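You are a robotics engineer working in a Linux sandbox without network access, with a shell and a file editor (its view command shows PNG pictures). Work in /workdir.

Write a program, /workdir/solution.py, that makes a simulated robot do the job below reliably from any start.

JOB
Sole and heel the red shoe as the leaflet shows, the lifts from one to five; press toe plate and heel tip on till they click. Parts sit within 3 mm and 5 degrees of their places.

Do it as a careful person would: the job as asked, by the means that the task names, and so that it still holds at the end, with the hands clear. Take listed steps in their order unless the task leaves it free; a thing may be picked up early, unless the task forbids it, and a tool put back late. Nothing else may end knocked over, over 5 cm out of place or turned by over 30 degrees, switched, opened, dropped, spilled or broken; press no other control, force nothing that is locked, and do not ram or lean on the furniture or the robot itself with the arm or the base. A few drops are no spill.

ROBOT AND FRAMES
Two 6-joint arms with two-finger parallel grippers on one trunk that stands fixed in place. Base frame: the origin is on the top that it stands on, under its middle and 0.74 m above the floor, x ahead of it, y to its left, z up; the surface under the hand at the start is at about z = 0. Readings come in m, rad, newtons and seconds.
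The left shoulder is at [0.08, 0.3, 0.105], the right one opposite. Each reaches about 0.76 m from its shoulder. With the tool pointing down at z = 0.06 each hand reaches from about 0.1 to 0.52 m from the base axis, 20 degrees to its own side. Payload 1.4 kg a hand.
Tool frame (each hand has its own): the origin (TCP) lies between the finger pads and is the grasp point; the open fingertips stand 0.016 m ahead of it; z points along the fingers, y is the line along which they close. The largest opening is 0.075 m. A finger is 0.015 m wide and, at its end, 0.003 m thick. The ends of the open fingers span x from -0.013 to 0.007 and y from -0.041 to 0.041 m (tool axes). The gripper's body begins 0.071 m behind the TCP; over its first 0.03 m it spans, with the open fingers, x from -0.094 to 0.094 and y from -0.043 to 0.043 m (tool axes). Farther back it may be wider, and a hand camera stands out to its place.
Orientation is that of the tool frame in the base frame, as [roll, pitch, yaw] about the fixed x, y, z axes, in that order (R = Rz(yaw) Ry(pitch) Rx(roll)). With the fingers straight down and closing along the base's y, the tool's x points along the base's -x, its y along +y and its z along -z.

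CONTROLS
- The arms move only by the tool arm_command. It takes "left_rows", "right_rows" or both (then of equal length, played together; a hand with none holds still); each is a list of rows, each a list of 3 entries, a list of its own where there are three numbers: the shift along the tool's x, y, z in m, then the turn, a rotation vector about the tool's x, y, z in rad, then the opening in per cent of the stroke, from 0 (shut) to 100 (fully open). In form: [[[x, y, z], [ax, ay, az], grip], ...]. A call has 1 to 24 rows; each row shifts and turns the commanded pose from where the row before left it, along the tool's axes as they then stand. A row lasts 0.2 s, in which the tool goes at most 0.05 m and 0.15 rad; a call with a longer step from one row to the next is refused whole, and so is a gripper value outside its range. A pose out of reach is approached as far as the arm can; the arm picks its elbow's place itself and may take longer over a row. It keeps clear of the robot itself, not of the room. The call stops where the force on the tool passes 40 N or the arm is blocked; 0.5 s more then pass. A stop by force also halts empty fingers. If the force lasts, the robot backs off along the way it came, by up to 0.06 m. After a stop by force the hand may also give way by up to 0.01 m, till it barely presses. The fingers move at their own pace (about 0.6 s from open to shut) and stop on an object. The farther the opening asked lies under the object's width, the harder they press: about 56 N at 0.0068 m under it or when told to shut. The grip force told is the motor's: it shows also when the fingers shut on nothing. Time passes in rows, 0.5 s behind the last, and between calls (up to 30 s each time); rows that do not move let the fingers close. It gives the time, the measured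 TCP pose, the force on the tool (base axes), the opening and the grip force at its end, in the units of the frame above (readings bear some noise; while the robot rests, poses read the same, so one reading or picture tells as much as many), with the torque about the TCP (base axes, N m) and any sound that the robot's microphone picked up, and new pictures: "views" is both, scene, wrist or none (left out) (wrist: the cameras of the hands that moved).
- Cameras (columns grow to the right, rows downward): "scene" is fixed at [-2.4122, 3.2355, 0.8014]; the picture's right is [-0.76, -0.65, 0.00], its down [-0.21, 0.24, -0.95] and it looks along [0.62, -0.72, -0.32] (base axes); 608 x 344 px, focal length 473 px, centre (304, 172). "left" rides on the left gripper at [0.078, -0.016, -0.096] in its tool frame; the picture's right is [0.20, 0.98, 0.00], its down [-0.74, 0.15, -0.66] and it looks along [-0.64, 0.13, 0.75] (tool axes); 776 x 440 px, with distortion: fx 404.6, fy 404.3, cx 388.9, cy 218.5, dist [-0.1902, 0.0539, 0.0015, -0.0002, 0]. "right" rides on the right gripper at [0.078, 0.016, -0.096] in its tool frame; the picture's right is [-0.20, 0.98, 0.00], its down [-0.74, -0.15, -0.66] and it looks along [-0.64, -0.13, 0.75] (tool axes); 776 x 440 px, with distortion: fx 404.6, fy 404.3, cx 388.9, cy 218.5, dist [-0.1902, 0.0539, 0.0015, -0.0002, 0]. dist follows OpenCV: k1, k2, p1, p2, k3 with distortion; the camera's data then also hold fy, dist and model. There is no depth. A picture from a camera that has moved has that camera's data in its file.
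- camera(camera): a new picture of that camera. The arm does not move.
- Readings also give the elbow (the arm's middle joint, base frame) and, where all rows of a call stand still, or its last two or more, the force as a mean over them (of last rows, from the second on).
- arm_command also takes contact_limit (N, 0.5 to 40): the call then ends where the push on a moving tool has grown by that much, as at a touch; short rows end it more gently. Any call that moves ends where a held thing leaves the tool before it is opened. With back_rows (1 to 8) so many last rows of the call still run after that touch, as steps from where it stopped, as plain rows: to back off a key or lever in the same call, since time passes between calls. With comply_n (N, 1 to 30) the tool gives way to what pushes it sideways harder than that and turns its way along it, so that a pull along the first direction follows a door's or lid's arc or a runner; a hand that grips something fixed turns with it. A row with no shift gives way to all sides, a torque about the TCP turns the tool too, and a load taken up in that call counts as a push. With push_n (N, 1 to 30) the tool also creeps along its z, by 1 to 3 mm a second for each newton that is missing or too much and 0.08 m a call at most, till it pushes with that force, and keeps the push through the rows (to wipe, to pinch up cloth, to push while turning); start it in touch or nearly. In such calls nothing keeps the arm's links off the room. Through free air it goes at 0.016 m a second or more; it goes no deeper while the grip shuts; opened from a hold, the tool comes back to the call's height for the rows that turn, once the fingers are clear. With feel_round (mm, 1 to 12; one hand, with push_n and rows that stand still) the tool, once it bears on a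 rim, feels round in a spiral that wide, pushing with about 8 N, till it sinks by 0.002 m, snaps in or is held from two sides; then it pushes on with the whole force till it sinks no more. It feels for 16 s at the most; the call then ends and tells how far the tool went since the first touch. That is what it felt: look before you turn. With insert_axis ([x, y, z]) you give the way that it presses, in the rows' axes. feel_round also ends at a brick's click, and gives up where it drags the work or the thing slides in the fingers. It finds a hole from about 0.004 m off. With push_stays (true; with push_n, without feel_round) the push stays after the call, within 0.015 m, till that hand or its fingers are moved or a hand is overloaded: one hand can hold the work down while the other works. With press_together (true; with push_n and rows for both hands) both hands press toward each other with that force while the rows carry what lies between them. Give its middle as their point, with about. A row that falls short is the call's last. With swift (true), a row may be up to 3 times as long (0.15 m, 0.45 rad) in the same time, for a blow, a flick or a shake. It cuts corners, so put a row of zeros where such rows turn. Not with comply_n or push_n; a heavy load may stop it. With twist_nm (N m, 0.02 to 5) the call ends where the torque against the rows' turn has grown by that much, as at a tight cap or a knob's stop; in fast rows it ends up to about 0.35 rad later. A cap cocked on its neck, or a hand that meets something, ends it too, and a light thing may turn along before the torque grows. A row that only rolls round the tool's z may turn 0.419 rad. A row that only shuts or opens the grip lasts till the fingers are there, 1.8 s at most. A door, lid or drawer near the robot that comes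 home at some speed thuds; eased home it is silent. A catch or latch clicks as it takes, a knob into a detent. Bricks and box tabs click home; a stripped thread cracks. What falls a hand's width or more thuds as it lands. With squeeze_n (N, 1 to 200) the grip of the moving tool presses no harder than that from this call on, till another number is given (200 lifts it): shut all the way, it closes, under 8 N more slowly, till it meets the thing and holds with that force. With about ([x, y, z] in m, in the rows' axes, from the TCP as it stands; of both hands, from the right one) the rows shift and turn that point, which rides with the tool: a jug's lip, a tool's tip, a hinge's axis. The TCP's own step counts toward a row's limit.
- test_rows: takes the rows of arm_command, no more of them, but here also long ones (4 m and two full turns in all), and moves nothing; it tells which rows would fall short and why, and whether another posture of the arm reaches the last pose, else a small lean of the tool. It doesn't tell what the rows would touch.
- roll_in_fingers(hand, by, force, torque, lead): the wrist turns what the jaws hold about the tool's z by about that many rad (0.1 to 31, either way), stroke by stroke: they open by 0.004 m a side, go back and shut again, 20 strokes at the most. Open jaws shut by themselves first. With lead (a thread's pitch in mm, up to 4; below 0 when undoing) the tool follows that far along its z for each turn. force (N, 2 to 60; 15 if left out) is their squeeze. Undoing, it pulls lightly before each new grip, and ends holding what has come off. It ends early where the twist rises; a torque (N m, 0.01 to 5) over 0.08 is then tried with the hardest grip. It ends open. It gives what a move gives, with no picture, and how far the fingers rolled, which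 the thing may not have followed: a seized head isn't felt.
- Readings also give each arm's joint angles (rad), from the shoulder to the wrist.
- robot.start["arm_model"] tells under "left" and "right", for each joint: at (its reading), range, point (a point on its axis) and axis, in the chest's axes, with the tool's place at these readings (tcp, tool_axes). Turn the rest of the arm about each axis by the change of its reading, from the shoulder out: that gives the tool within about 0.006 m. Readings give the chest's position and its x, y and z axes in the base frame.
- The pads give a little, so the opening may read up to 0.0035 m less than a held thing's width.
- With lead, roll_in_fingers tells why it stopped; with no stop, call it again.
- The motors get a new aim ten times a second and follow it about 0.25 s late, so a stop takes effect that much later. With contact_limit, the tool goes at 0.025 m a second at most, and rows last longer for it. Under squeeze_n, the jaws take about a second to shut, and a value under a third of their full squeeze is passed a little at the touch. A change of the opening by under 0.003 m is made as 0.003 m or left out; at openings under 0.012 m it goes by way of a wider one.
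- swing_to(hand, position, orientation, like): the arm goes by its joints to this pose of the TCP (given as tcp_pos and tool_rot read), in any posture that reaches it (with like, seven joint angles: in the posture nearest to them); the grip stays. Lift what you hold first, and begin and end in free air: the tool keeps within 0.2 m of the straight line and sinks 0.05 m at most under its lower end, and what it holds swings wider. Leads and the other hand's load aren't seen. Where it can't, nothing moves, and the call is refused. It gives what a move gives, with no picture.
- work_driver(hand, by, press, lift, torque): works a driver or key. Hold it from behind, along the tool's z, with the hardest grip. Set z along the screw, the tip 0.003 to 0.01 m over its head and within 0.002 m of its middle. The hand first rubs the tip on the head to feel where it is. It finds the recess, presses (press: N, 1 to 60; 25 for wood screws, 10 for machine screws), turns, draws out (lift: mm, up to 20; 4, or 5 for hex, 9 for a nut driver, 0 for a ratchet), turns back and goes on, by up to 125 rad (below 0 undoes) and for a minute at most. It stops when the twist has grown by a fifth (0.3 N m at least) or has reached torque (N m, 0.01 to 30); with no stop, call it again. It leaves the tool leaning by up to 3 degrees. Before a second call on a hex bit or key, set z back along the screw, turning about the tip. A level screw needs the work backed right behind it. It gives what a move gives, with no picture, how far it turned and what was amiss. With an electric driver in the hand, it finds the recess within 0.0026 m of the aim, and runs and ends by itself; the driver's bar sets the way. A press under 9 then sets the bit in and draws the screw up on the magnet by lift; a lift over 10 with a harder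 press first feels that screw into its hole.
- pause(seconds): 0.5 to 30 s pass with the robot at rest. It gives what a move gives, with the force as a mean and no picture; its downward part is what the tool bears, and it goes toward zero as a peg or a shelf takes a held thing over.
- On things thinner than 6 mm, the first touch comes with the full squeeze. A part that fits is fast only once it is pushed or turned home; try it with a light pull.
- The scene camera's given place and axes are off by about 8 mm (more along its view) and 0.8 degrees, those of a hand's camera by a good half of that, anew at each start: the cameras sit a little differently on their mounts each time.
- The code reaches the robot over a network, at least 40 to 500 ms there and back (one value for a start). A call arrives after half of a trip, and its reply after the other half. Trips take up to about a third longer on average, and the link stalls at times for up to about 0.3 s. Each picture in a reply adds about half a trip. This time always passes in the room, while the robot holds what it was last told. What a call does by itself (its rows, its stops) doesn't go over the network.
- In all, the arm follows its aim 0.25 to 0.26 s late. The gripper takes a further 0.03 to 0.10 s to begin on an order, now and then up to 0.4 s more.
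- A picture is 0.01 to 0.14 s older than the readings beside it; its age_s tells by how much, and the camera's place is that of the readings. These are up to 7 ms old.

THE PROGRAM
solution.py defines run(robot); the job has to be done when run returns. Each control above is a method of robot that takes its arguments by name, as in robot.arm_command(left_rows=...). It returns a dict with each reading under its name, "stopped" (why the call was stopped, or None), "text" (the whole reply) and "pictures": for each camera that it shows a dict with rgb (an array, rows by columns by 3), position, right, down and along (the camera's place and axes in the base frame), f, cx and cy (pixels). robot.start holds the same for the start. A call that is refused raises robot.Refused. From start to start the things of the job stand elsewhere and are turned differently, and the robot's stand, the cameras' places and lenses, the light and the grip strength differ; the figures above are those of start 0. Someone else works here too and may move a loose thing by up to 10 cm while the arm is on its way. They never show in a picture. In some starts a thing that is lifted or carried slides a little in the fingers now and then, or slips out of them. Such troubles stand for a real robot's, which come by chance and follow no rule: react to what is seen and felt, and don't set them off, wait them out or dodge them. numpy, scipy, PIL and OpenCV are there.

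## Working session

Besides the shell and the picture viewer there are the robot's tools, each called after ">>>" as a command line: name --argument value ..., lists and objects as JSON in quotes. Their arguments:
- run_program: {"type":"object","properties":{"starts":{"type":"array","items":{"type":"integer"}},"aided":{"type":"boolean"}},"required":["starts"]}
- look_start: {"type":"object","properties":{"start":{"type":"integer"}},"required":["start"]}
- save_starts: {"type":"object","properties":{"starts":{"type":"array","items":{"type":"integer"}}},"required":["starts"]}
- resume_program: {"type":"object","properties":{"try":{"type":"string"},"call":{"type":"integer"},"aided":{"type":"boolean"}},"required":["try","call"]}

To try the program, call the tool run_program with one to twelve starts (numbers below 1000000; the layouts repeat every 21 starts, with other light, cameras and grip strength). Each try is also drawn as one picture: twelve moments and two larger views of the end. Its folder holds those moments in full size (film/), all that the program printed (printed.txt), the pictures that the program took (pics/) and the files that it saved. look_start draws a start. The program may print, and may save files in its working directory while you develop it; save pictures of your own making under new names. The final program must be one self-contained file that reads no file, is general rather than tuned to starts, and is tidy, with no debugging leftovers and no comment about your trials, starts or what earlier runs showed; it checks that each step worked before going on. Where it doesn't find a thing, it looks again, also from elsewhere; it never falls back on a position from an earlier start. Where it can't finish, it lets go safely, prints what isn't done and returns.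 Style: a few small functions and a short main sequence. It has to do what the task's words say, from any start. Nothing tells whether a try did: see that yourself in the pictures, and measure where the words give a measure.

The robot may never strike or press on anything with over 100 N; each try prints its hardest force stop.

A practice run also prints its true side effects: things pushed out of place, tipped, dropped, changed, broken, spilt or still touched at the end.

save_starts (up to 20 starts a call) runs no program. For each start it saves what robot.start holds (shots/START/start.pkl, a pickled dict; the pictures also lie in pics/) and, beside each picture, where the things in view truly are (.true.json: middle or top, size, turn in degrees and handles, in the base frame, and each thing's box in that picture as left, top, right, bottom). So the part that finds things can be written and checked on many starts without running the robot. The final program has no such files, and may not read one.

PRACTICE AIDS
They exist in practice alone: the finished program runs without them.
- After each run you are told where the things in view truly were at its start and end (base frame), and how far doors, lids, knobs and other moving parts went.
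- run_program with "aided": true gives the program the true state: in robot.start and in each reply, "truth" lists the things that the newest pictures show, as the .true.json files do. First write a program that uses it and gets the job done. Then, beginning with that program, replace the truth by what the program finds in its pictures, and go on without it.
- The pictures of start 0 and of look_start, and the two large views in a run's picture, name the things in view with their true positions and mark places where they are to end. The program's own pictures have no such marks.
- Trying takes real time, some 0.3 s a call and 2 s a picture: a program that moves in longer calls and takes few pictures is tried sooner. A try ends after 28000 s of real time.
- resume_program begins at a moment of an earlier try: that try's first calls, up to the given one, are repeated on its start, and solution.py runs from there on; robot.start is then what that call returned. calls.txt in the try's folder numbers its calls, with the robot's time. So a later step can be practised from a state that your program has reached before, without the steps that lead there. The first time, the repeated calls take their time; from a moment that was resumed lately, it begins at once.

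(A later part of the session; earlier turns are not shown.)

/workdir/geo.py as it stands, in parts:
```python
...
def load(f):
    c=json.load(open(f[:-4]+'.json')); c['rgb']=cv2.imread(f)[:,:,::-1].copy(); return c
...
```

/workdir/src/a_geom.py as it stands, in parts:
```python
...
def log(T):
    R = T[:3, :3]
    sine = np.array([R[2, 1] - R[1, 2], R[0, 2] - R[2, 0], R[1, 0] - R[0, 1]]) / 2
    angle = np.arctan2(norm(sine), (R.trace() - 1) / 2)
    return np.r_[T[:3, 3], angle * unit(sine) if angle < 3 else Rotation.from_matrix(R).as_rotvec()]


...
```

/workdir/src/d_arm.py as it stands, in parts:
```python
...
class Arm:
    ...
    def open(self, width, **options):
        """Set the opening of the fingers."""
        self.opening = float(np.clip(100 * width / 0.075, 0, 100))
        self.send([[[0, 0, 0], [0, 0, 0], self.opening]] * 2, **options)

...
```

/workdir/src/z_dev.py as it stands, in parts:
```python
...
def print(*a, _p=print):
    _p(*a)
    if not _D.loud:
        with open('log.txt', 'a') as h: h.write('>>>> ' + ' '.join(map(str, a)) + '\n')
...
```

```bash
cd /workdir; cat src/d_arm*
```

```text
# ---------------------------------------------------------------- arms

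def camera_pose(picture):
    axes = np.transpose([picture[key] for key in ("right", "down", "along")])
    return pose(picture["position"], Rotation.from_matrix(axes).as_rotvec())


class Arm:
    """One arm. Poses of its tool are true ones: the readings put right by the calibration."""

    MASSES = np.array([0, 0, 1.15, 0.73, 0.22, 0.4, 0.7])
    SOFTNESS = np.array([0, 0.04, 0.03, 0.7, 0.8, 0.29]) * DEG
    PLAY = np.array([0.08, 0.03, 0.01, 0.01, 0.045, 0.055]) * DEG

    def __init__(self, robot, hand):
        self.robot, self.hand, start = robot, hand, robot.start
        model = start["arm_model"][hand]
        self.moving = np.ptp(model["range"], axis=1) > 0.1
        self.at, self.limits, points, axes = (np.array(model[key])[self.moving] for key in ("at", "range", "point", "axis"))
        self.limits[0] = -1.45, 1.45
        self.points, self.axes = points + start["chest position"], unit(axes)
        turn = Rotation.from_matrix(np.transpose(model["tool_axes"])).as_rotvec()
        self.home = pose(np.add(model["tcp"], start["chest position"]), turn)
        self.base, self.offsets, self.flange, self.local = np.eye(4), np.zeros(6), np.eye(4), np.eye(4)
        self.q, self.slack, self.opening = None, np.zeros(6), 100
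        self.held, self.grasp, self.grasps, self.span = None, None, [], 0
        self.heard, self.bias = "", np.eye(4)
        self.read(start)
        self.aim = self.reading
        self.mount = self.told_mount = inv(self.reading) @ camera_pose(start["pictures"][hand])

    def chain(self, q):
        """The tool's pose, the joints' twists, the torques of the arm's weight and the joints' places."""
        T, axes, points = np.eye(4), [], []
        for axis, point, angle in zip(self.axes, self.points, q - self.at):
            axes.append(T[:3, :3] @ axis)
            points.append(apply(T, point))
            joint = pose(turn=axis * angle)
            joint[:3, 3] = point - joint[:3, :3] @ point
            T = T @ joint
        T, axes, points = T @ self.home, np.array(axes), np.array(points)
        levers = np.r_[points, [apply(T, np.array([0.01, 0, -0.1]))]] - points[:, None]
        moments = (np.triu(np.tile(self.MASSES, (6, 1)))[:, :, None] * levers).sum(1)
        torques = 9.81 * (axes[:, 1] * moments[:, 0] - axes[:, 0] * moments[:, 1])
        return T, np.c_[np.cross(points, axes), axes].T, torques, points

    def joints(self, T, q):
        """The joint angles near q that give a pose; None where there are none."""
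        for _ in range(22):
            now, twists, *_ = self.chain(q)
            miss = log(inv(now) @ T)
            if np.abs(miss).max() < 1e-5:
                return q
            J = adjoint(inv(now)) @ twists
            step = np.linalg.solve(J.T @ J + 1e-6 * np.eye(6), J.T @ miss)
            q = q + step * min(1, 0.4 / np.abs(step).max())
        return None

    def read(self, reply):
        told = {key[len(self.hand) + 1:]: value for key, value in reply.items() if key.startswith(self.hand)}
        self.force, self.width = np.array(told["ft_force"]), told["grip_width"]
        turn = Rotation.from_euler("xyz", told["tool_rot"]).as_rotvec()
        self.told = pose(told["tcp_pos"], turn)
        self.stand(self.told @ self.bias, np.array(told["joint angles"])[self.moving])

    def stand(self, reading, angles):
        """Take in a reading of the tool's pose, and reckon how the joints bend and where they stand in their play."""
        q = self.joints(reading, angles)
        q = angles if q is None else q
        self.slack = (self.slack - (q - (q if self.q is None else self.q))).clip(-self.PLAY, self.PLAY)
        self.reading, self.q, self.bent = reading, q, q + self.slack + self.SOFTNESS * self.chain(q)[2]

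    def tool(self, q=None):
        """The tool's true pose, now or at other joint readings."""
        bent = self.bent if q is None else q + self.SOFTNESS * self.chain(q)[2]
        return self.base @ self.chain(bent + self.offsets)[0] @ self.flange @ self.local

    def camera(self):
        return self.tool() @ self.mount

    def solve(self, T, q):
        """The joint readings at which the tool truly stands at T; None where there are none."""
        q = self.joints(inv(self.base) @ T @ inv(self.flange @ self.local), q)
        return None if q is None else q - self.offsets - self.SOFTNESS * self.chain(q - self.offsets)[2]

    def nearest(self, T, spare=0.015):
        """The joint readings for T, cut back to the joints' limits."""
        for seed in self.at, self.q:
            q = self.solve(T, seed)
            if q is not None:
                return q.clip(self.limits[:, 0] + spare, self.limits[:, 1] - spare)
        raise Missed(f"The {self.hand} hand cannot reach a place.")

    def margin(self, T):
        """How far the joints stay from their limits with the tool at T."""
        q = self.solve(T, self.at)
        return -1 if q is None else min((q - self.limits[:, 0]).min(), (self.limits[:, 1] - q).min())

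    def forearm(self, T):
        """Points along the forearm and the wrist with the tool at T."""
        q = self.solve(T, self.at)
        if q is None:
            return np.zeros((0, 3))
        reading, _, _, points = self.chain(q)
        return apply(T @ inv(reading), np.r_[np.linspace(points[2], points[3], 7), np.linspace(points[3], points[4], 3)])

    def reaches(self, *poses):
        """Whether the arm can go through these poses without meeting itself."""
        way = [self.aim] + [self.chain(self.nearest(T))[0] for T in poses]
        return "fall short" not in self.robot.test_rows(**{self.hand + "_rows": self.rows(way)})["text"]

    def rows(self, way):
        steps = [log(inv(a) @ b) for a, b in zip(way, way[1:])]
        return [[step[:3].tolist(), step[3:].tolist(), self.opening] for step in steps]

    def send(self, rows, **options):
        """Play the rows; tell whether they ran to their end."""
        for first in range(0, len(rows), 24):
            reply = self.robot.arm_command(**{self.hand + "_rows": rows[first:first + 24]}, views="none", **options)
            self.read(reply)
            self.heard += str(reply.get("heard", ""))
            stopped = reply["stopped"] or any("out of reach" in key for key in reply)
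            self.aim = self.reading if stopped else self.aim
            if self.held and self.width < self.span - 9 * MM:
                raise Missed(f"The {self.held.name} slipped from the fingers.")
            if stopped:
                return False
        return True

    def follow(self, way, **options):
        """Go along poses as they read."""
        self.aim = way[-1]
        return self.send(self.rows(way), **options)

    def swing(self, *stations, pace=0.03):
        """Go by the joints through the stations."""
        way = [self.chain(self.q)[0]]
        for a, b in zip((self.q, *stations), stations):
            fine = [self.chain(q)[0] for q in np.linspace(a, b, 9)]
            steps = np.array([log(inv(A) @ B) for A, B in zip(fine, fine[1:])])
            count = int(8 * max(norm(steps[:, :3], axis=1).max() / pace, norm(steps[:, 3:], axis=1).max() / 0.13)) + 1
            way += [self.chain(q)[0] for q in np.linspace(a, b, count + 1)[1:]]
        return self.follow(way)

    def line(self, start, end, pace, **options):
        step = log(inv(start) @ end)
        count = int(max(norm(step[:3]) / pace, norm(step[3:]) / 0.08)) + 1
        return self.follow([start @ exp(step * t) for t in np.linspace(0, 1, count + 1)], **options)

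    def go(self, T, gain=0.7, pace=0.01, **options):
        """Go straight to a pose, making up the given share of what the last move fell short by."""
        q = self.nearest(T)
        q = q - (self.slack + self.q - q).clip(-self.PLAY, self.PLAY)
        return self.line(self.aim @ exp(gain * log(inv(self.aim) @ self.reading)), self.chain(q)[0], pace, **options)

    def shift(self, by, pace=0.01, **options):
        """Shift the commanded pose, which may lie beyond a touch."""
        turn = self.aim[:3, :3] @ self.tool()[:3, :3].T
        return self.line(self.aim, pose(turn @ by) @ self.aim, pace, **options)

    def open(self, width, **options):
        """Set the opening of the fingers."""
        self.opening = float(np.clip(100 * width / 0.075, 0, 100))
        self.send([[[0, 0, 0], [0, 0, 0], self.opening]] * 2, **options)

    def press(self, force, along=(0, 0, 0)):
        """Push straight down with a force, standing still or going along a shift."""
        turn, count = self.tool()[:3, :3], 7 + int(norm(along) / 0.004)
        rows = [[(along @ turn / count).tolist(), [0, 0, 0], self.opening]] * count
        self.send(rows, push_n=force, insert_axis=(-turn[2]).tolist())
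        self.aim = self.reading

    def picture(self):
        picture = self.robot.camera(camera=self.hand)["pictures"][self.hand]
        self.stand(camera_pose(picture) @ inv(self.told_mount), self.q)
        self.bias = inv(self.told) @ self.reading
        return View(picture)
```

```bash
cd /workdir; cat src/z_dev.py; cat ex16.py; cat resm.sh; cat odd.sh
```

```text
# ================================================================ development only
import pickle as _pickle, time as _time, traceback as _tb
np.set_printoptions(precision=2, suppress=True, linewidth=220)
def _sh():
    x = _D.world.shoe.pose[0, 3]
    return level([min((.3414, .2914), key=lambda v: abs(v - x)), .2072, .1187], -90 * DEG)
_D = SimpleNamespace(n=0, log=[], truth={}, t0=_time.process_time(), save=True, rt=0, loud=False, inject=0, rng=None, moving=False, drops=0)
def _inject(kw):
    key = next(k for k in kw if k.endswith('_rows')); rows = kw[key]
    if _D.moving and rows[0][2] == 0 and _D.moving.held and _D.drops > 0 and _D.rng.random() < _D.inject:
        k = int(_D.rng.integers(1, len(rows) + 1)); z = [0, 0, 0]; _D.drops -= 1
        kw[key] = rows[:min(k, 20)] + [r[:2] + [100] for r in rows[min(k, 20):][:1]] + [[z, z, 100], [z, z, 0]]
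        _say('INJECT', _D.moving.held.name, k, len(rows))
def _md(v): return np.r_[v[:3] / MM, v[3:] / DEG].round(1)
def _tpart(x):
    n = x['name']
    if n == 'heel lift': return LIFTS[int(np.argmin(np.abs(np.array([.05, .048, .046, .043, .041]) - x['size'][1])))]
    return {'cork filler': CORK, 'leather sole': SOLE, 'rubber heel tip': HEEL_TIP, 'shank': SHANK, 'toe plate': TOE_PLATE}.get(n)
def _say(*a):
    s = f"[{_D.n} {_D.rt:.0f}s] " + ' '.join(map(str, a))
    with open('log.txt', 'a') as h: h.write(s + '\n')
    if _D.loud: print(s)
def print(*a, _p=print):
    _p(*a)
    if not _D.loud:
        with open('log.txt', 'a') as h: h.write('>>>> ' + ' '.join(map(str, a)) + '\n')
class _Robot:
    def __init__(s, r): s.r = r; s.start = r.start; s.Refused = r.Refused; _D.log.append(('start', {}, r.start))
    def __getattr__(s, name):
        def call(**kw):
            if name == 'arm_command' and _D.inject: _inject(kw)
            rep = getattr(s.r, name)(**kw); _D.n += 1; _D.rt = rep.get('time', _D.rt)
            keep = {k: v for k, v in rep.items() if k != 'pictures'}
            keep['pictures'] = {c: {k: v for k, v in p.items() if k != 'rgb'} for c, p in rep.get('pictures', {}).items()}
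            _D.log.append((name, kw, keep))
            if rep.get('truth'): _D.truth = {_tpart(x): x for x in rep['truth'] if _tpart(x)}
            odd = [l for l in rep['text'].split('\n') if not l.startswith(('stopped in', 'time', 'left_', 'right_', 'chest', 'left joints', 'right joints', 'truth', 'stops so far', 'head pan')) and 'joints allow' not in l and 'hardest press' not in l]
            if name not in ('camera', 'test_rows') and (odd or rep['stopped']): _say('   !!', str(rep['stopped'])[:75], odd)
            return rep
        return call
def _overlay(view, items, name):
    if not _D.save: return
    im = view.rgb.astype(np.uint8)[:, :, ::-1].copy()
    for shape, T, B in items:
        keep = view.blockers; view.blockers = [b for b in keep if b[0] is not shape]
        p, n = view.edges(shape, T, B); view.blockers = keep
        if not len(p): continue
        uv = project(apply(T, p)); d, f = view.measure(uv, n, 2)
        for u, dd, ff in zip(uv, d, f):
            cv2.circle(im, tuple(np.rint(u * 16).astype(int)), 10, (0, 255, 0) if ff * np.exp(-(dd / 1.2) ** 2) > .3 else (255, 0, 255), -1, cv2.LINE_AA, 4)
    cv2.imwrite(f'o{_D.n:03d}.jpg', im, [cv2.IMWRITE_JPEG_QUALITY, 88])
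def _name(world, m): return 'shoe' if m is world.shoe else next((p.name.replace(' ', '')[:5] + '~' * (p.side < 0) for p, k in world.places.items() if k is m), '?')
_look, _held, _note = World.look, World.fit_held, World.note
def _look2(world, arm):
    _D.world = world; view, fits = _look(world, arm); eye = inv(arm.camera())
    items = [(m.shape, f.pose, []) for m, f in fits.items()] + ([(arm.held.shape, inv(arm.mount) @ arm.grasp, [])] if arm.held else [])
    _overlay(view, items, '')
    s = ' '.join(f"{_name(world, m)}:{f.support:.2f}/{f.weakest:.1f}/{f.share:.1f}" for m, f in fits.items())
    extra = ''
    if arm.held:
        p = arm.held; e = log(inv(world.shoe.pose @ p.seat) @ arm.tool() @ arm.grasp)
        if norm(e[:3]) < .07 and p.side > 0:
            extra = f" seat {_md(e)}"
            if p in _D.truth: extra += f" T{_terr(p)}"
    _say('  look', arm.hand[0], s, 'loc', _md(log(arm.local))[:3], 'F', arm.force, extra)
    return view, fits
def _terr(p):
    _SH = _sh(); x = _D.truth[p]; P = apply(_SH @ p.seat, p.shape.points); m = (P.min(0) + P.max(0)) / 2; d = _SH[:3, :3].T @ (np.array(x['centre']) - m)
    return f"{(d / MM).round(1)} yaw {x['yaw'] + 90:.0f} tilt {x.get('tilt')}"
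def _held2(world, view, arm):
    g = arm.grasp; p = arm.held
    try: _held(world, view, arm)
    except Missed:
        _overlay(view, [(p.shape, inv(arm.mount) @ g, [])], ''); _say('  held LOST width', arm.width); raise
    view.blockers.pop(); f = view.refine(p.shape, inv(arm.mount) @ arm.grasp, spread(.01, .01), reaches=(2,)); view.blockers.append((p.shape, f.pose))
    d = _md(log(inv(g) @ arm.grasp))
    if np.abs(d).max() > .25 or f.support < .6: _say(f'  held {f.support:.2f}/{f.share:.1f} moved', d, 'w', arm.width)
World.look, World.fit_held = _look2, _held2
class _P(_pickle.Pickler):
    def persistent_id(s, o):
        if isinstance(o, _Robot): return ('robot', 0)
        if isinstance(o, Part): return ('part', (PARTS + [p.other for p in PARTS]).index(o))
        if isinstance(o, type) and globals().get(o.__name__) is o: return ('cls', o.__name__)
def _snap(world, f):
    with open(f, 'wb') as h: _P(h, 4).dump(world)
def _load(robot, data):
    import io
    class U(_pickle.Unpickler):
        def persistent_load(s, k): return robot if k[0] == 'robot' else (PARTS + [p.other for p in PARTS])[k[1]] if k[0] == 'part' else globals()[k[1]]
    w = U(io.BytesIO(data)).load()
    if not hasattr(w, 'stock'): w.stock = [p for p in w.loose if p in w.places]
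    return w
def _trace(name, show=None):
    f = globals()[name]
    def g(world, *a, **k):
        if name in ('insert', 'pick', 'fit_part') and _D.save: _snap(world, f'state_{_D.n}_{name}.pkl')
        _say(name, *[getattr(x, 'name', getattr(x, 'hand', '')) + '~' * (getattr(x, 'side', 1) < 0) for x in a])
        r = f(world, *a, **k)
        if show: show(world, a, r)
        return r
    globals()[name] = g
def _ins(world, a, r):
    p = a[0]
    _say('  inspected', p.name, r, _md(log(inv(world.seat(p)) @ world.places[p].pose)), _terr(p) if p in _D.truth else '')
for _n in 'calibrate fit_part seek pick set_down turn_over insert let_go recover rake'.split(): _trace(_n)
for _n in 'confirm thread lower sweep advance'.split(): _trace(_n, lambda w, a, r, n=_n: _say('  ', n, '->', r))
_trace('inspect', _ins)
_trace('choose_berth', lambda w, a, r: _say('  berth', _md(log(r @ a[0].grasp))))
_trace('choose_grip', lambda w, a, r: _say('  NO GRIP', _md(log(w.places[a[0]].pose))) if not r else _say('  grip', r[0].hand, 'tilt', round(180 - tilt(r[1].pose) / DEG), _md(log(r[1].hold)), r[2:], 'at', _md(log(w.places[a[0]].pose))))
_trace('choose_stroke', lambda w, a, r: _say('  stroke', r[0].hand, 'tilt', round(180 - tilt(r[1]) / DEG), r[1][:3, 3], r[2]))
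_check = View.check
def _check2(view, shape, T, tight, wide, *a):
    fit, moved = _check(view, shape, T, tight, wide, *a)
    _D.fit = fit
    if moved or not view.blockers[0][0] or fit.support < .6 or _D.insp: _say(f'    check {fit.support:.2f}/{fit.share:.1f}', moved, _md(log(inv(T) @ fit.pose)))
    if _D.insp: _overlay(view, [(shape, fit.pose, [])], '')
    return fit, moved
View.check = _check2
_D.insp = False
_inspect = inspect
def inspect(world, part):
    _D.insp = True
    try: return _inspect(world, part)
    finally: _D.insp = False
_swing = Arm.swing
def _swing2(arm, *a, **k):
    _D.moving = arm
    try: return _swing(arm, *a, **k)
    finally: _D.moving = False
Arm.swing = _swing2
_seek = seek
def seek(world, part):
    r = _seek(world, part); x = _D.truth.get(part, {})
    _say('  FOUND', part.name, r.side, _md(log(world.places[r].pose)), 'truth', x.get('centre'), x.get('tilt'))
    return r
_run = run
def run(robot):
    try: _run(_Robot(robot))
    except Exception: _tb.print_exc(); print(_tb.format_exc())
    finally:
        print('cpu', round(_time.process_time() - _D.t0))
        if _D.save: _pickle.dump(_D.log, open('log.pkl', 'wb'))

def _go(world):
    _D.loud=False;_D.save=True;_D.world=world;r=world.left.robot
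    for a in world.arms: a.read(r.start);a.aim=a.reading;a.limits[0]=-1.45,1.45
    part=PARTS[_K]
    fit_part(world,part);print('DONE',_terr(part) if part in _D.truth else '')
#!/bin/bash
# ./resm.sh ex.py RUN:CALL:STATEFILE:K ... : one dev build for several resumes, told apart by the robot's time
cd /workdir
python - "$@" <<'PY'
import sys,base64,zlib
out={}
for a in sys.argv[2:]:
    run,call,state,k=a.split(':')
    t=float(open(f'runs/{run}/calls.txt').read().split('\n')[int(call)-1].split()[1])
    out[t]=(base64.b64encode(zlib.compress(open(f'runs/{run}/state_{state}.pkl','rb').read())).decode(),int(k))
open('tmp/_state.py','w').write(f'''
import base64 as _b, zlib as _z
_STATES={out!r}
def _run(robot):
    global _K
    d,_K=_STATES[min(_STATES,key=lambda t:abs(t-robot.start['time']))]
    _go(_load(robot, _z.decompress(_b.b64decode(d))))
''')
PY
./build.sh dev tmp/_state.py $1
#!/bin/bash
# ./odd.sh NNN : only the out-of-the-ordinary lines of a batch, and the worst true miss of the seated parts
cd /workdir
for d in runs/$1_start*; do echo "== ${d#runs/}"; grep -a "inspected.*False\|>>>>\|NO GRIP\|\] rake\|\] sweep\|thread -> False\|confirm -> None\|FOUND\|turn_over" $d/log.txt | grep -av "cpu" | tail -n +3 | cut -c1-150
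python - $d <<'P'
import sys,re,numpy as np
L=[l for l in open(sys.argv[1]+'/log.txt',errors='ignore') if 'inspected' in l and 'True' in l]
w=np.zeros(5)
for l in L:
    m=re.search(r'\] \[(.*?)\] yaw (-?\d+) tilt (\d+)',l)
    if m: w=np.maximum(w,np.abs([*map(float,m[1].split()),float(m[2]),float(m[3])]))
print('   inspected',len(L),'worst',w)
P
done
```

```bash
cd /workdir; cat src/e_world.py; cut -c1-170 runs/053_start99/log.txt | sed -n 1,110p
```

```text
# ---------------------------------------------------------------- the world

class Mark:
    """A thing at rest, with what is known of its pose before any picture."""

    def __init__(self, shape, T, sigma):
        self.shape, self.pose, self.prior, self.sigma, self.columns = shape, T, T, sigma, None


class World:
    """Where the things lie and how the arms err, as all pictures so far are best explained."""

    ARM_SIGMA = np.r_[spread((15, 8, 8), 1), np.array([1, 1, 1, 4, 4, 4]) * DEG, spread(1, 0.25)]
    LOCAL_SIGMA, FIT_SIGMA = spread(0.3, 0.1), spread(0.15, 0.3)

    def __init__(self, robot):
        self.left, self.right = self.arms = Arm(robot, "left"), Arm(robot, "right")
        self.left.columns, self.right.columns = np.arange(36).reshape(2, 18)
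        self.marks, self.shots, self.shoe, self.boards = [], [], None, {}
        self.loose, self.stock, self.places, self.last, self.blocked = list(PARTS), list(PARTS), {}, {}, []
        self.covariance = np.diag(np.tile(self.ARM_SIGMA, 2) ** 2)

    def add(self, shape, T, sigma):
        mark = Mark(shape, T, sigma)
        mark.columns = len(self.covariance) + np.arange(6)
        self.marks.append(mark)
        self.covariance = block_diag(self.covariance, np.diag(sigma ** 2))
        return mark

    def effects(self, arm, bent):
        """The tool's pose at these joint angles, and how each error of the arm moves it."""
        chain, twists, *_ = arm.chain(bent + arm.offsets)
        back = adjoint(inv(chain @ arm.flange))
        return arm.base @ chain @ arm.flange, np.c_[back, back @ twists, np.eye(6)]

    def adjust(self):
        """One Gauss-Newton step on the arms' errors and the marks' poses. Each picture has a small error of its own."""
        hold = 1 / np.concatenate([self.ARM_SIGMA] * 2 + [mark.sigma for mark in self.marks]) ** 2
        state = np.concatenate([np.r_[log(arm.base), arm.offsets, log(arm.flange)] for arm in self.arms]
                               + [log(inv(mark.prior) @ mark.pose) for mark in self.marks])
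        H, g, systems = np.diag(hold), -hold * state, []
        for shot in self.shots:
            tool, effects = self.effects(shot.arm, shot.bent)
            columns = np.concatenate([shot.arm.columns] + [mark.columns for mark in shot.fits])
            misses = [log(inv(tool @ shot.arm.mount @ fit.pose) @ mark.pose) for mark, fit in shot.fits.items()]
            B = np.vstack([-adjoint(inv(mark.pose) @ tool) for mark in shot.fits])
            W, J = shot.info * shot.trust[:, None], np.c_[B @ effects, np.eye(len(B))]
            gain = np.linalg.solve(np.diag(shot.calm / self.LOCAL_SIGMA ** 2) + B.T @ W @ B, B.T @ W)
            pull = J.T @ (W - W @ B @ gain)
            H[np.ix_(columns, columns)] += pull @ J
            g[columns] -= pull @ np.concatenate(misses)
            systems.append((shot, columns, np.concatenate(misses), J, B, gain))
        self.covariance = inv(H)
        step = self.covariance @ g
        for arm in self.arms:
            base, offsets, flange = step[arm.columns].reshape(3, 6)
            arm.base, arm.offsets, arm.flange = arm.base @ exp(base), arm.offsets + offsets, arm.flange @ exp(flange)
        for mark in self.marks:
            mark.pose = mark.pose @ exp(step[mark.columns])
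        for shot, columns, miss, J, B, gain in systems:
            miss = miss + J @ step[columns]
            local = -gain @ miss
            miss = miss + B @ local
            shot.trust = np.repeat(1 / (1 + (miss * (shot.info @ miss)).reshape(-1, 6).sum(1) / 12), 6)
            shot.calm, shot.arm.local = min(1, 10 / (4 + norm(local / self.LOCAL_SIGMA) ** 2)), exp(local)
        return np.abs(step).max()

    def note(self, arm, fits):
        """Take in the fits of one picture."""
        floor = np.diag(self.FIT_SIGMA ** 2)
        info = block_diag(*[fit.info @ inv(np.eye(6) + floor @ fit.info) for fit in fits.values()])
        self.shots.append(SimpleNamespace(arm=arm, bent=arm.bent, fits=fits, info=info, trust=np.ones(len(info)), calm=1))
        for turn in range(8):
            if self.adjust() < 0.002 and turn:
                break

    def doubt(self, arm, mark):
        """The covariance of the mark's pose as the arm's camera will see it."""
        tool, effects = self.effects(arm, arm.bent)
        B, columns = -adjoint(inv(mark.pose) @ tool), np.r_[arm.columns, mark.columns]
        J = np.c_[B @ effects, np.eye(6)]
        return J @ self.covariance[np.ix_(columns, columns)] @ J.T + B * (2 * self.LOCAL_SIGMA) ** 2 @ B.T

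    def sight(self, view, arm, mark):
        """The fit of a mark where it is expected; None where it does not show there."""
        T = inv(arm.camera()) @ mark.pose
        blockers = [] if mark is self.shoe else [(self.shoe.shape, inv(arm.camera()) @ self.shoe.pose)]
        if norm(T[:3, 3]) > 0.45 or len(view.edges(mark.shape, T, blockers)[0]) < 25:
            return None
        fit = view.track(mark.shape, T, 2 * self.doubt(arm, mark), blockers)
        return fit if fit.support > 0.5 and fit.share > 0.2 and (mark is self.shoe or facing(fit.pose) > 0.25) else None

    def snap(self, arm):
        """A picture in which the fingers are known to hide things."""
        view = arm.picture()
        view.blockers = [(finger_shape(arm.width), inv(arm.mount))]
        return view

    def look(self, arm):
        """Take a picture and learn from all known things in it. Gives the view and their fits."""
        view = self.snap(arm)
        if arm.held and arm.grasps:
            self.fit_held(view, arm)
        fits = {mark: fit for mark in [self.shoe, *self.places.values()] if (fit := self.sight(view, arm, mark))}
        if fits:
            self.note(arm, fits)
        else:
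            arm.local = np.eye(4)
        return view, fits

    def fit_held(self, view, arm):
        """Find how the held part sits in the fingers: in one of the ways that it has sat, unless it has plainly slid."""
        shape, tight = arm.held.shape, spread(0.35, (0.4, 0.4, 1))
        T = max((inv(arm.mount) @ grasp for grasp in arm.grasps), key=lambda T: view.refine(shape, T, tight).support)
        for wide in spread(2, 4), spread(6, 12):
            fit, moved = view.check(shape, T, tight, wide, 0.14 if arm.held.black else 0.08)
            if fit.support > 0.6:
                break
        if fit.support < 0.4:
            raise Missed(f"The {arm.held.name} does not show in the fingers.")
        arm.grasp = arm.mount @ fit.pose
        arm.grasps += [arm.grasp] * moved
        view.blockers.append((shape, fit.pose))

    def fit_fingers(self, arm):
        """Find how the camera sits on the hand, from its open fingers; tell whether they showed well."""
        moves = np.random.default_rng(0).normal(size=(6000, 6)) * spread((6, 4, 6), 0)
        fit = arm.picture().search(finger_shape(arm.width), inv(arm.mount), moves, sigma=spread(6, 0.3))[0]
        if fit.support > 0.7:
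            arm.mount = inv(fit.pose)
        return fit.support > 0.7

    def spot_shoe(self, arm):
        """Seek the shoe at the largest red patch in a picture; tell whether it is there."""
        view, eye = self.snap(arm), arm.camera()
        red, green, blue = cv2.GaussianBlur(view.rgb, (0, 0), 2).transpose(2, 0, 1) + 10
        _, labels, sizes, _ = cv2.connectedComponentsWithStats(((red > 2.3 * np.maximum(green, blue))
                                                                & view.free(())).astype(np.uint8))
        if sizes[1:, 4].max(initial=0) < 2500:
            return False
        patch = meet(eye, np.argwhere(labels == 1 + sizes[1:, 4].argmax())[::10, ::-1], SHOE_HEIGHT - 0.005)
        middle, shape, fits = patch.mean(0), shoe_shape(), []
        way = np.linalg.svd(patch - middle, full_matrices=False)[2][0]
        moves = np.random.default_rng(0).normal(size=(30000, 6)) * spread((18, 18, 10), (3, 3, 7))
        moves = moves @ adjoint(pose((0.09, 0, 0.02))).T
        for yaw in np.arctan2(way[1], way[0]) + np.array([0, np.pi]):
            T = level((*middle[:2], SHOE_HEIGHT), yaw) @ pose((-0.08, 0, 0))
            fits += view.search(shape, inv(eye) @ T, moves)
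        fit = max(fits, key=lambda fit: fit.support * min(fit.share, 0.6))
        if fit.support < 0.55 or fit.share < 0.5:
            return False
        T = eye @ fit.pose
        self.shoe = self.add(shape, level((*T[:2, 3], SHOE_HEIGHT), heading(T)), spread((50, 50, 2), (0.1, 0.1, 20)))
        self.note(arm, {self.shoe: fit})
        return True

    def guesses(self, part, eye, uv):
        """Batches of poses for a part that shows at these pixels: lying, then tipped, on edge or on the shoe."""
        rng = np.random.default_rng(len(self.shots))
        yaws = np.arange(0, 2 * np.pi, max(5 * MM / part.radius, 3 * DEG))
        grid = len(uv) * len(yaws)
        kinds = [(up(part.foot), [0, BOARD_HEIGHT, BLOCK_HEIGHT, BLOCK_HEIGHT], 0, grid)]
        if part.name in self.last:
            kinds += [(part.lying, [0, 0, BOARD_HEIGHT], DEG, 2 * grid)] * bool(part.lying[0, 2])
            kinds += [(part.lying, 0.003 + np.linspace(0, 0.25) ** 2, 16 * DEG, 3 * grid),
                      (up(0), np.linspace(0.12, 0.18), 16 * DEG, 3 * grid)]
            kinds += [(T, [0, 0, BOARD_HEIGHT], 3 * DEG, grid) for T in part.standing]
        for rest, heights, sway, count in kinds * bool(grid):
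            k = rng.permutation(count)[:200000]
            places = meet(eye, uv[k % len(uv)], rng.choice(heights, (len(k), 1)) + rest[2, 3] + part.thick) - (0, 0, part.thick)
            turns = Rotation.from_euler("xyz", np.c_[sway * rng.normal(size=(len(k), 2)), yaws[k // len(uv) % len(yaws)]])
            turns, sight = turns * Rotation.from_matrix(rest[:3, :3]), eye[:3, 3] - places
            likely = (norm(sight, axis=1) < 0.4) & ((turns.apply([0, 0, 1]) * unit(sight)).sum(1) > 0.4)
            likely &= (places[:, 0] > 0.03) & (np.hypot(places[:, 0] - 0.06, np.abs(places[:, 1]) - 0.3) < 0.57)
            if heights[0] > 0.1:
                likely &= self.shoe.shape.distances(apply(inv(self.shoe.pose), places)) < 0.05
            if likely.sum() > 50:
                yield np.c_[places, turns.as_rotvec()][likely], bool(heights[0] > 0.1)

    def sightings(self, view, eye, sides, uv, others):
        """Fits of the sides of a part round these pixels that have its colour, each with a score and its side."""
        found = []
        for side in sides:
            for moves, on_shoe in self.guesses(side, eye, uv):
                for fit in view.search(side.shape, inv(eye), moves, others[on_shoe:], plate=True):
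                    colour = view.colour(side, fit.pose, others[on_shoe:])
                    rivals = [suits(other, colour) for other in HEEL_PARTS if other.board is side.board]
                    if fit.share > 0.7 and facing(fit.pose) > 0.35 and suits(side, colour) >= max([0.6, *rivals]):
                        doubtful = 0.05 * (tilt(eye @ fit.pose) > 5 * DEG) - view.markings(side, fit.pose)
                        found.append(((fit.support + fit.weakest) / 2 - doubtful, side, fit))
        return found

    def spot(self, arm, part, votes):
        """Seek a part anywhere in a new picture, either way up if it has been lost. Gives the side with the most votes."""
        (view, known), eye, lost = self.look(arm), arm.camera(), part.name in self.last
        others = [(self.shoe.shape, inv(eye) @ self.shoe.pose)]
        others += [(other.shape, known[mark].pose) for other, mark in self.places.items() if mark in known
                   and known[mark].support > 0.65 and other.name != part.name and other.board is part.board is HEEL_BOARD]
        sides = [part, part.other][:1 + lost]
        found = self.sightings(view, eye, sides, view.patches(part, others[1:]), others)
        if found and lost:
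            places = np.array([fit.pose[:3, 3] for *_, fit in found])
            for place in distinct(places, np.array([fit.support + fit.weakest for *_, fit in found]), 0.025, 2):
                near = place + 0.2 * part.radius * np.random.default_rng(0).normal(size=(400, 3))
                found += self.sightings(view, eye, sides, project(near), others)
        found.sort(key=lambda three: three[0])
        best = {side: (score, fit) for score, side, fit in found if fit.support > 0.62 and fit.weakest > 0.45}
        votes.update({side: score - 0.5 for side, (score, _) in best.items()})
        side = max(best, key=votes.get, default=None)
        if side:
            self.places.pop(side.other, None)
            self.place(side, eye @ best[side][1].pose)
            self.note(arm, {self.places[side]: best[side][1]})
        return side

    def place(self, part, T, shift=10, turn=5):
        """Expect a part at T. One that is low down and nearly level lies flat."""
        flat = tilt(T) < 5 * DEG and T[2, 3] < 0.05
        T = level(T[:3, 3], heading(T)) if flat else T
        self.places[part] = self.add(part.shape, T, spread(shift, (0.4, 0.4, turn) if flat else turn))

    def lay_out(self, part):
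        """A part found on its block tells where its board and the other parts on that are."""
        mark = self.places[part]
        if part in self.stock and abs(mark.pose[2, 3] - part.home[2, 3]) < 5 * MM:
            self.boards[part.board] = Shape().add(part.board, inv(part.home)), mark
            for other in self.stock:
                if other.board is part.board and other is not part:
                    self.place(other, mark.pose @ inv(part.home) @ other.home, 3, 2)

    def forget(self, part):
        self.last[part.name] = self.places.pop(part).pose[:3, 3]

    def obstacles(self, spare=None):
        """The shapes and poses of all known things but the spared part."""
        things = [(self.shoe.shape, self.shoe), (PINS, self.shoe), *self.boards.values()] if self.shoe else []
        things += [(part.shape, mark) for part, mark in self.places.items() if part is not spare]
        return [(TRUNK, np.eye(4))] + [(shape, mark.pose) for shape, mark in things]

    def distances(self, points, spare=None):
        """About how far each of the points is from the things on the table."""
        return np.min([shape.distances(apply(inv(T), points)) for shape, T in self.obstacles(spare)], axis=0)

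    def other(self, arm):
        return self.arms[arm is self.left]

    def nearer(self, point):
        """The arms, first the one on whose side a point lies."""
        return self.arms if point[1] > 0.06 else self.arms[::-1]

    def seat(self, part):
        return self.shoe.pose @ part.seat

    def join(self, part):
        """From now on the part belongs to the shoe."""
        self.shoe.shape.add(part.shape, part.seat)
        self.loose.remove(part)
        self.places.pop(part, None)
[0 0s] calibrate
[8 9s]   look l shoe:0.56/0.4/1.5 loc [ 0.1  0.1 -0.1] F [-1.4  1.4 -1.1] 
[10 12s]   look l shoe:0.67/0.4/1.5 loc [ 0.   0.2 -0. ] F [-3.3  3.7 -4. ] 
[12 14s]   look l shoe:0.71/0.6/1.5 loc [ 0.1 -0.2  0.1] F [-4.1  0.2 -3.1] 
[14 18s]   look l shoe:0.72/0.6/1.4 loc [ 0.1 -0.1 -0.1] F [-2.9  4.5 -3.4] 
[16 20s]   look l shoe:0.80/0.6/1.0 loc [0.2 0.1 0.1] F [-4.2  1.  -2.6] 
[18 24s]   look l shoe:0.79/0.7/0.7 loc [-0.  0. -0.] F [-3.4  1.2 -2.8] 
[21 32s]   look r shoe:0.81/0.6/1.2 loc [-0. -0. -0.] F [-2.8 -3.6 -3.2] 
[23 34s]   look r shoe:0.82/0.8/1.5 loc [-0.  -0.   0.1] F [2.3 3.5 2.9] 
[25 38s]   look r shoe:0.78/0.6/1.4 loc [ 0.  -0.1 -0. ] F [-4.3 -4.1 -3.6] 
[26 42s] seek lift 1
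[28 43s]   look r  loc [0. 0. 0.] F [0.6 0.9 1.6] 
[28 43s] confirm lift 1
[30 46s]   look r lift1:0.80/0.7/1.3 loc [-0.  0. -0.] F [-3.7 -2.1 -0.6] 
[30 46s]    confirm -> <<run_path>.Arm object at 0x7f4b29b00410>
[30 46s]   FOUND lift 1 1 [ 340.4 -152.    20.9   -0.1   -0.5 -100.8] truth [0.347, -0.151, 0.023] 0
[30 46s] fit_part shank
[30 46s] advance shank
[30 46s] seek shank
[33 52s]   look l shoe:0.79/0.7/0.3 loc [ 0.  -0.3 -0.1] F [0.3 0.8 2.1] 
[33 52s] confirm shank
[35 56s]   look l shank:0.68/0.6/1.4 loc [ 0.   0.1 -0. ] F [0.  0.8 1.7] 
[35 56s]    confirm -> <<run_path>.Arm object at 0x7f4b29a22660>
[35 56s]   FOUND shank 1 [231.7 413.6  27.6   0.2  -0.1 -82.4] truth [0.237, 0.4, 0.039] 0
[35 56s] choose_grip shank
[36 56s]   grip left tilt 21 [  0.   0.   0.   0.   0. 180.] (np.float64(0.028), True) at [231.7 413.6  27.6   0.2  -0.1 -82.4]
[36 56s] pick left shank  
[39 60s]   look l shank:0.90/0.9/0.9 sole:0.60/0.5/0.6 loc [-0.1 -0.1 -0. ] F [-2.  -2.6 -1.1] 
[41 62s]   look l shank:0.90/0.9/0.9 sole:0.71/0.6/0.6 loc [ 0.1 -0.2  0.2] F [ 0.2 -0.5  0.5] 
[44 64s]   look l shank:0.86/0.8/0.9 sole:0.73/0.6/0.6 loc [-0.1 -0.3 -0. ] F [-0.2  0.9  1.4] 
[46 66s]   look l shank:0.87/0.8/0.9 sole:0.69/0.6/0.5 loc [-0.2 -0.   0. ] F [ 0.2 -0.1  1.3] 
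[49 68s]   look l sole:0.68/0.6/0.6 loc [-0. -0. -0.] F [-1.2 -2.9 -0.8] 
[49 68s] insert shank
[49 68s] INJECT shank 11 17
>>>> The shank slipped from the fingers.
[50 73s] recover
[52 76s] advance shank
[52 76s] seek shank
[54 80s]   look l shoe:0.70/0.6/0.3 corkf:0.71/0.6/1.4 sole:0.85/0.6/0.9 toepl:0.78/0.7/1.2 loc [ 0.1 -0.2  0. ] F [ 1.3 -2.   2. ] 
[56 94s]   look l shoe:0.69/0.6/0.3 lift2:0.94/0.9/0.7 corkf:0.69/0.6/0.7 sole:0.85/0.7/1.3 toepl:0.84/0.8/1.3 loc [ 0.1 -0.2 -0.1] F [ 1.8 -1.5  2.1] 
[56 94s] confirm shank
[58 109s]   look l shoe:0.72/0.7/0.8 corkf:0.65/0.6/1.4 sole:0.87/0.8/1.2 toepl:0.77/0.7/1.0 shank:0.86/0.5/0.7 loc [ 0.2  0.4 -0. ] F [0.5 0.  2.4] 
[58 109s]    confirm -> <<run_path>.Arm object at 0x7f4b29a22660>
[59 109s]   look l shoe:0.72/0.7/0.8 corkf:0.63/0.6/1.4 sole:0.87/0.8/1.2 toepl:0.77/0.7/1.0 shank:0.88/0.5/0.7 loc [ 0.2  0.3 -0. ] F [0.5 0.  2.4] 
[59 109s] confirm shank 
[61 125s]   look l shoe:0.69/0.7/0.4 lift2:0.90/0.8/1.4 sole:0.86/0.8/0.8 toepl:0.83/0.7/1.1 shank:0.61/0.2/1.4 loc [-0.2  0.2 -0.1] F [-0.3  0.   1.6] 
[63 126s]   look l shoe:0.59/0.7/0.6 lift2:0.96/0.9/0.3 lift5:0.78/0.6/1.3 corkf:0.68/0.6/0.5 sole:0.85/0.8/0.9 toepl:0.85/0.8/1.1 shank:0.57/0.1/1.4 loc [-0.1  0.8 -0. ]
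[65 129s]   look l shoe:0.72/0.7/0.8 corkf:0.68/0.6/1.4 sole:0.86/0.8/1.2 toepl:0.79/0.8/1.1 shank:0.88/0.5/0.7 loc [0.1 0.3 0.1] F [-2.4  2.4 -3.2] 
[65 129s]    confirm -> <<run_path>.Arm object at 0x7f4b29a22660>
[65 129s]   FOUND shank 1 [351.  227.5   6.5 -30.  -24.1 167.7] truth [0.33, 0.227, 0.014] 28
[65 129s] choose_grip shank
[65 129s]   NO GRIP [351.  227.5   6.5 -30.  -24.1 167.7]
[65 129s] rake shank
[65 129s] choose_stroke shank
[67 129s]   stroke left tilt 28 [0.4  0.23 0.03] [0.03 0.   0.  ]
[70 151s]   look l shoe:0.68/0.6/0.4 lift3:0.83/0.7/0.5 sole:0.81/0.5/0.3 loc [-0.2 -0.   0. ] F [2.9 0.8 1.1] 
[72 153s]   look l shoe:0.65/0.6/0.2 sole:0.80/0.6/0.3 loc [-0.2  0.1 -0.2] F [1.1 0.8 0.4] 
[74 154s]   look l sole:0.77/0.6/0.3 loc [ 0.1  0.2 -0.1] F [-0.2  0.5  1.5] 
[77 161s]    !! None ['the left forearm leant on something, up to 7 N']
[81 169s]    advance -> False
[81 169s] advance shank
[81 169s] seek shank
[83 172s]   look l shoe:0.68/0.7/0.8 corkf:0.76/0.6/1.4 sole:0.87/0.8/1.2 toepl:0.77/0.7/1.3 loc [ 0.2 -0.7 -0. ] F [ 1.5 -1.4  1.7] 
[83 172s] confirm shank
[85 185s]   look l shoe:0.72/0.7/0.7 corkf:0.67/0.6/1.4 sole:0.88/0.8/1.2 toepl:0.79/0.8/0.9 shank:0.86/0.4/0.7 loc [-0.1  0.7  0.2] F [-2.5  0.8 -2.1] 
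[85 185s]    confirm -> <<run_path>.Arm object at 0x7f4b29a22660>
[86 185s]   look l shoe:0.72/0.7/0.7 corkf:0.69/0.6/1.4 sole:0.88/0.8/1.2 toepl:0.80/0.8/0.9 shank:0.86/0.4/0.7 loc [-0.1  0.6  0.2] F [-2.5  0.8 -2.1] 
[86 185s] confirm shank 
[88 201s]   look l shoe:0.72/0.6/0.5 lift2:0.89/0.8/1.4 sole:0.87/0.8/0.8 toepl:0.81/0.7/1.2 shank:0.79/0.3/1.4 loc [ 0.2  0.3 -0.1] F [2.2 0.5 1.2] 
[88 201s]    confirm -> <<run_path>.Arm object at 0x7f4b29a22660>
[88 201s]   FOUND shank 1 [344.5 227.8   7.3 -27.1 -27.3 167.5] truth [0.33, 0.227, 0.014] 28
[88 201s] choose_grip shank
[88 201s]   NO GRIP [344.5 227.8   7.3 -27.1 -27.3 167.5]
[88 201s] rake shank
[88 201s] choose_stroke shank
[89 201s]   stroke left tilt 39 [0.3  0.23 0.03] [0.03 0.01 0.  ]
[92 228s]   look l shoe:0.60/0.5/1.6 corkf:0.76/0.6/0.8 toepl:0.71/0.5/1.3 shank:0.57/0.2/1.3 loc [ 0.1  2.8 -1. ] F [-0.7 -0.8  2.8] 
[94 230s]   look l corkf:0.82/0.7/0.9 toepl:0.71/0.6/1.3 loc [-0.2  0.6  0.4] F [-1.  -1.6  2.2] 
[96 232s]   look l corkf:0.82/0.7/0.7 toepl:0.71/0.7/1.2 shank:0.50/0.1/1.4 loc [0.  0.  0.4] F [0.4 0.7 1.6] 
[104 249s]    advance -> False
[104 249s] advance shank
[104 249s] seek shank
[106 252s]   look l shoe:0.65/0.6/0.8 loc [ 0.1 -0.2 -0.1] F [-0.3  0.   1.8] 
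[106 252s] confirm shank
[108 266s]   look l shoe:0.77/0.7/0.6 shank:0.83/0.7/0.8 loc [0.1 0.7 0.1] F [-2.2  1.4 -2.5] 
[108 266s]    confirm -> <<run_path>.Arm object at 0x7f4b29a22660>
[109 266s]   look l shoe:0.76/0.7/0.6 shank:0.83/0.7/0.9 loc [0.  0.6 0. ] F [-2.2  1.4 -2.5] 
[109 266s] confirm shank 
[111 281s]   look l shoe:0.72/0.7/0.4 lift2:0.91/0.9/1.4 shank:0.66/0.4/1.4 loc [ 0.  -0.3 -0. ] F [-0.1 -0.3  1.8] 
[111 281s]    confirm -> <<run_path>.Arm object at 0x7f4b29a22660>
[111 281s]   FOUND shank 1 [341.1 245.8   5.4 -27.1 -44.  164.5] truth [0.33, 0.243, 0.013] 36
[111 281s] choose_grip shank
[111 281s]   NO GRIP [341.1 245.8   5.4 -27.1 -44.  164.5]
[111 281s] rake shank
[111 281s] choose_stroke shank
[112 281s]   stroke left tilt 38 [0.31 0.25 0.03] [-0.02 -0.03  0.  ]
[115 304s]   look l shoe:0.71/0.7/0.5 shank:0.91/0.9/1.0 loc [-0.  -0.4  0.1] F [ 2.2 -0.6  2. ] 
[117 306s]   look l shoe:0.51/0.5/0.3 shank:0.93/0.9/1.0 loc [ 0.3 -0.4 -0. ] F [-1.4 -1.9  2.1] 
[119 307s]   look l shoe:0.58/0.4/0.2 shank:0.91/0.8/1.0 loc [ 0.3 -0.4 -0. ] F [ 0.  -1.1  2.4] 
[126 322s]    advance -> False
[126 322s] advance shank
[126 322s] seek shank
[128 325s]   look l shoe:0.71/0.6/0.6 loc [ 0.1 -0.   0.1] F [0.5 0.5 1.7] 
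[128 325s] confirm shank
[130 338s]   look l shoe:0.76/0.7/0.6 shank:0.90/0.6/0.8 loc [-0.   0.5  0.1] F [-3.7  0.5 -1.9] 
[130 338s]    confirm -> <<run_path>.Arm object at 0x7f4b29a22660>
[131 338s]   look l shoe:0.77/0.7/0.6 shank:0.89/0.6/0.8 loc [-0.   0.5  0. ] F [-3.7  0.5 -1.9] 
[131 338s] confirm shank 
[133 354s]   look l shoe:0.70/0.6/0.5 lift2:0.89/0.8/1.4 corkf:0.59/0.2/0.4 shank:0.60/0.4/1.4 loc [ 0.7 -0.5 -0.1] F [ 0.7 -1.   2.1] 
[133 354s]    confirm -> <<run_path>.Arm object at 0x7f4b29a22660>
```

```bash
cd /workdir; grep -a -v "look \|confirm\|choose_\|advance\|seek" runs/053_start99/log.txt | cut -c1-170 | sed -n 8,90p; python - <<'P'
import pickle,numpy as np
L=pickle.load(open('runs/053_start99/log.pkl','rb'))
last=None
for i,(n,kw,r) in enumerate(L):
    t=r.get('truth')
    if not t: continue
    d={x['name']:(np.round(x['centre'],3).tolist(),round(x.get('yaw',0))) for x in t if x['name'] in('leather sole',) or 'board' in x['name'] or 'leaflet' in x['name']}
    s=d.get('leather sole')
    if s and s!=last:
        print(i,d); last=s
P
```

```text
[49 68s] INJECT shank 11 17
>>>> The shank slipped from the fingers.
[50 73s] recover
[65 129s]   FOUND shank 1 [351.  227.5   6.5 -30.  -24.1 167.7] truth [0.33, 0.227, 0.014] 28
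[65 129s]   NO GRIP [351.  227.5   6.5 -30.  -24.1 167.7]
[65 129s] rake shank
[67 129s]   stroke left tilt 28 [0.4  0.23 0.03] [0.03 0.   0.  ]
[77 161s]    !! None ['the left forearm leant on something, up to 7 N']
[88 201s]   FOUND shank 1 [344.5 227.8   7.3 -27.1 -27.3 167.5] truth [0.33, 0.227, 0.014] 28
[88 201s]   NO GRIP [344.5 227.8   7.3 -27.1 -27.3 167.5]
[88 201s] rake shank
[89 201s]   stroke left tilt 39 [0.3  0.23 0.03] [0.03 0.01 0.  ]
[111 281s]   FOUND shank 1 [341.1 245.8   5.4 -27.1 -44.  164.5] truth [0.33, 0.243, 0.013] 36
[111 281s]   NO GRIP [341.1 245.8   5.4 -27.1 -44.  164.5]
[111 281s] rake shank
[112 281s]   stroke left tilt 38 [0.31 0.25 0.03] [-0.02 -0.03  0.  ]
[133 354s]   FOUND shank 1 [345.8 244.2   1.6 -26.4 -46.3 158.9] truth [0.33, 0.242, 0.012] 29
[133 354s]   NO GRIP [345.8 244.2   1.6 -26.4 -46.3 158.9]
[133 354s] rake shank
[135 354s]   stroke left tilt 38 [0.31 0.25 0.03] [-0.02  0.02  0.  ]
[156 445s]   FOUND shank 1 [321.  257.8   3.2 -24.4 -26.5 161.6] truth [0.307, 0.258, 0.012] 28
[156 445s]   NO GRIP [321.  257.8   3.2 -24.4 -26.5 161.6]
[156 445s] rake shank
[157 445s]   stroke left tilt 22 [0.28 0.27 0.03] [ 0.02 -0.03  0.  ]
[178 530s]   FOUND shank 1 [320.8 252.4   2.7 -28.2 -12.9 161.4] truth [0.309, 0.254, 0.011] 21
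[178 530s]   NO GRIP [320.8 252.4   2.7 -28.2 -12.9 161.4]
[178 530s] rake shank
[180 530s]   stroke left tilt 11 [0.28 0.27 0.03] [-0.03 -0.01  0.  ]
[201 611s]   FOUND shank 1 [300.3 238.6   3.9 -27.2 -10.3 159.1] truth [0.29, 0.241, 0.011] 20
[201 611s]   NO GRIP [300.3 238.6   3.9 -27.2 -10.3 159.1]
[201 611s] rake shank
[207 611s]   stroke left tilt 11 [0.24 0.26 0.03] [-0.06  0.02  0.  ]
[215 654s]    !! stopped in row 1 (left hand): the force on the tool changed by as much as w []
[217 661s]    !! stopped in row 21 (left hand): the force on the tool passed its limit at 40 []
[228 704s]   FOUND shank 1 [297.3 240.9   1.  -32.1   4.1 157.4] truth [0.286, 0.245, 0.007] 23
[228 704s]   NO GRIP [297.3 240.9   1.  -32.1   4.1 157.4]
[228 704s] rake shank
[232 704s]   stroke left tilt 40 [0.32 0.24 0.02] [-0.06  0.02  0.  ]
[253 803s]   FOUND shank 1 [257.3 245.9   0.8 -34.5   2.4 168.8] truth [0.245, 0.248, 0.007] 23
[253 803s]   NO GRIP [257.3 245.9   0.8 -34.5   2.4 168.8]
[253 803s] rake shank
[262 803s]   stroke left tilt 44 [0.29 0.24 0.03] [-0.02 -0.09  0.  ]
[284 896s]   FOUND shank 1 [258.9 246.2   0.7 -34.9   1.4 170.2] truth [0.247, 0.247, 0.007] 23
[284 896s]   NO GRIP [258.9 246.2   0.7 -34.9   1.4 170.2]
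[284 896s] rake shank
[293 896s]   stroke left tilt 21 [0.29 0.24 0.03] [-0.05 -0.08  0.  ]
[304 941s]    !! stopped in row 7 (left hand): the arm was blocked (hand on something outsid []
[315 990s]   FOUND shank 1 [261.1 241.2   0.5 -35.9   1.3 175.3] truth [0.249, 0.241, 0.007] 23
[315 990s]   NO GRIP [261.1 241.2   0.5 -35.9   1.3 175.3]
[315 990s] rake shank
>>>> Stopped: the shank lies out of reach. Not done: shank, cork filler, sole, toe plate, lift 1, lift 2, lift 3, lift 4, lift 5, heel tip.
[315 990s] recover
>>>> cpu 589
0 {'leather sole': ([0.351, 0.362, 0.04], -83), 'parts board': ([0.354, -0.11, 0.01], -101), 'leaflet': ([0.564, 0.243, 0.133], -83)}
50 {'leather sole': ([0.352, 0.363, 0.04], -82), 'parts board': ([0.354, -0.11, 0.01], -101), 'leaflet': ([0.564, 0.243, 0.133], -83)}
99 {'leather sole': ([0.358, 0.374, 0.04], -80), 'parts board': ([0.354, -0.11, 0.01], -101), 'leaflet': ([0.597, 0.246, 0.133], -87)}
100 {'leather sole': ([0.356, 0.377, 0.04], -81), 'parts board': ([0.354, -0.11, 0.01], -101), 'leaflet': ([0.597, 0.246, 0.133], -87)}
101 {'leather sole': ([0.351, 0.381, 0.04], -82), 'parts board': ([0.354, -0.11, 0.01], -101), 'leaflet': ([0.597, 0.246, 0.133], -87)}
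121 {'leather sole': ([0.352, 0.381, 0.04], -82), 'parts board': ([0.354, -0.11, 0.01], -101), 'leaflet': ([0.597, 0.246, 0.133], -87)}
145 {'leather sole': ([0.343, 0.393, 0.04], -84), 'parts board': ([0.354, -0.11, 0.01], -101), 'leaflet': ([0.597, 0.246, 0.133], -87)}
146 {'leather sole': ([0.338, 0.396, 0.04], -85), 'parts board': ([0.354, -0.11, 0.01], -101), 'leaflet': ([0.597, 0.246, 0.133], -87)}
147 {'leather sole': ([0.338, 0.396, 0.04], -86), 'parts board': ([0.354, -0.11, 0.01], -101), 'leaflet': ([0.597, 0.246, 0.133], -87)}
166 {'leather sole': ([0.339, 0.396, 0.04], -85), 'parts board': ([0.354, -0.11, 0.01], -101), 'leaflet': ([0.597, 0.246, 0.133], -87)}
167 {'leather sole': ([0.339, 0.395, 0.04], -85), 'parts board': ([0.354, -0.11, 0.01], -101), 'leaflet': ([0.597, 0.246, 0.133], -87)}
190 {'leather sole': ([0.329, 0.383, 0.04], -88), 'parts board': ([0.354, -0.11, 0.01], -101), 'leaflet': ([0.597, 0.246, 0.133], -87)}
191 {'leather sole': ([0.327, 0.382, 0.04], -88), 'parts board': ([0.354, -0.11, 0.01], -101), 'leaflet': ([0.597, 0.246, 0.133], -87)}
217 {'leather sole': ([0.326, 0.4, 0.04], -94), 'parts board': ([0.354, -0.11, 0.01], -101), 'leaflet': ([0.597, 0.246, 0.133], -87)}
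302 {'leather sole': ([0.324, 0.402, 0.061], -90), 'parts board': ([0.354, -0.11, 0.01], -101), 'leaflet': ([0.597, 0.246, 0.133], -87)}
303 {'leather sole': ([0.317, 0.393, 0.04], -88), 'parts board': ([0.354, -0.11, 0.01], -101), 'leaflet': ([0.597, 0.246, 0.133], -87)}
```

```bash
cd /workdir; python - <<'P'
import cv2,numpy as np
ims=[cv2.imread(f'runs/053_start99/o{n:03d}.jpg') for n in (65,92,96,108)]
cv2.imwrite('tmp/m.png',np.vstack([np.hstack(ims[:2]),np.hstack(ims[2:])]))
P
```

```text
(no output)
```

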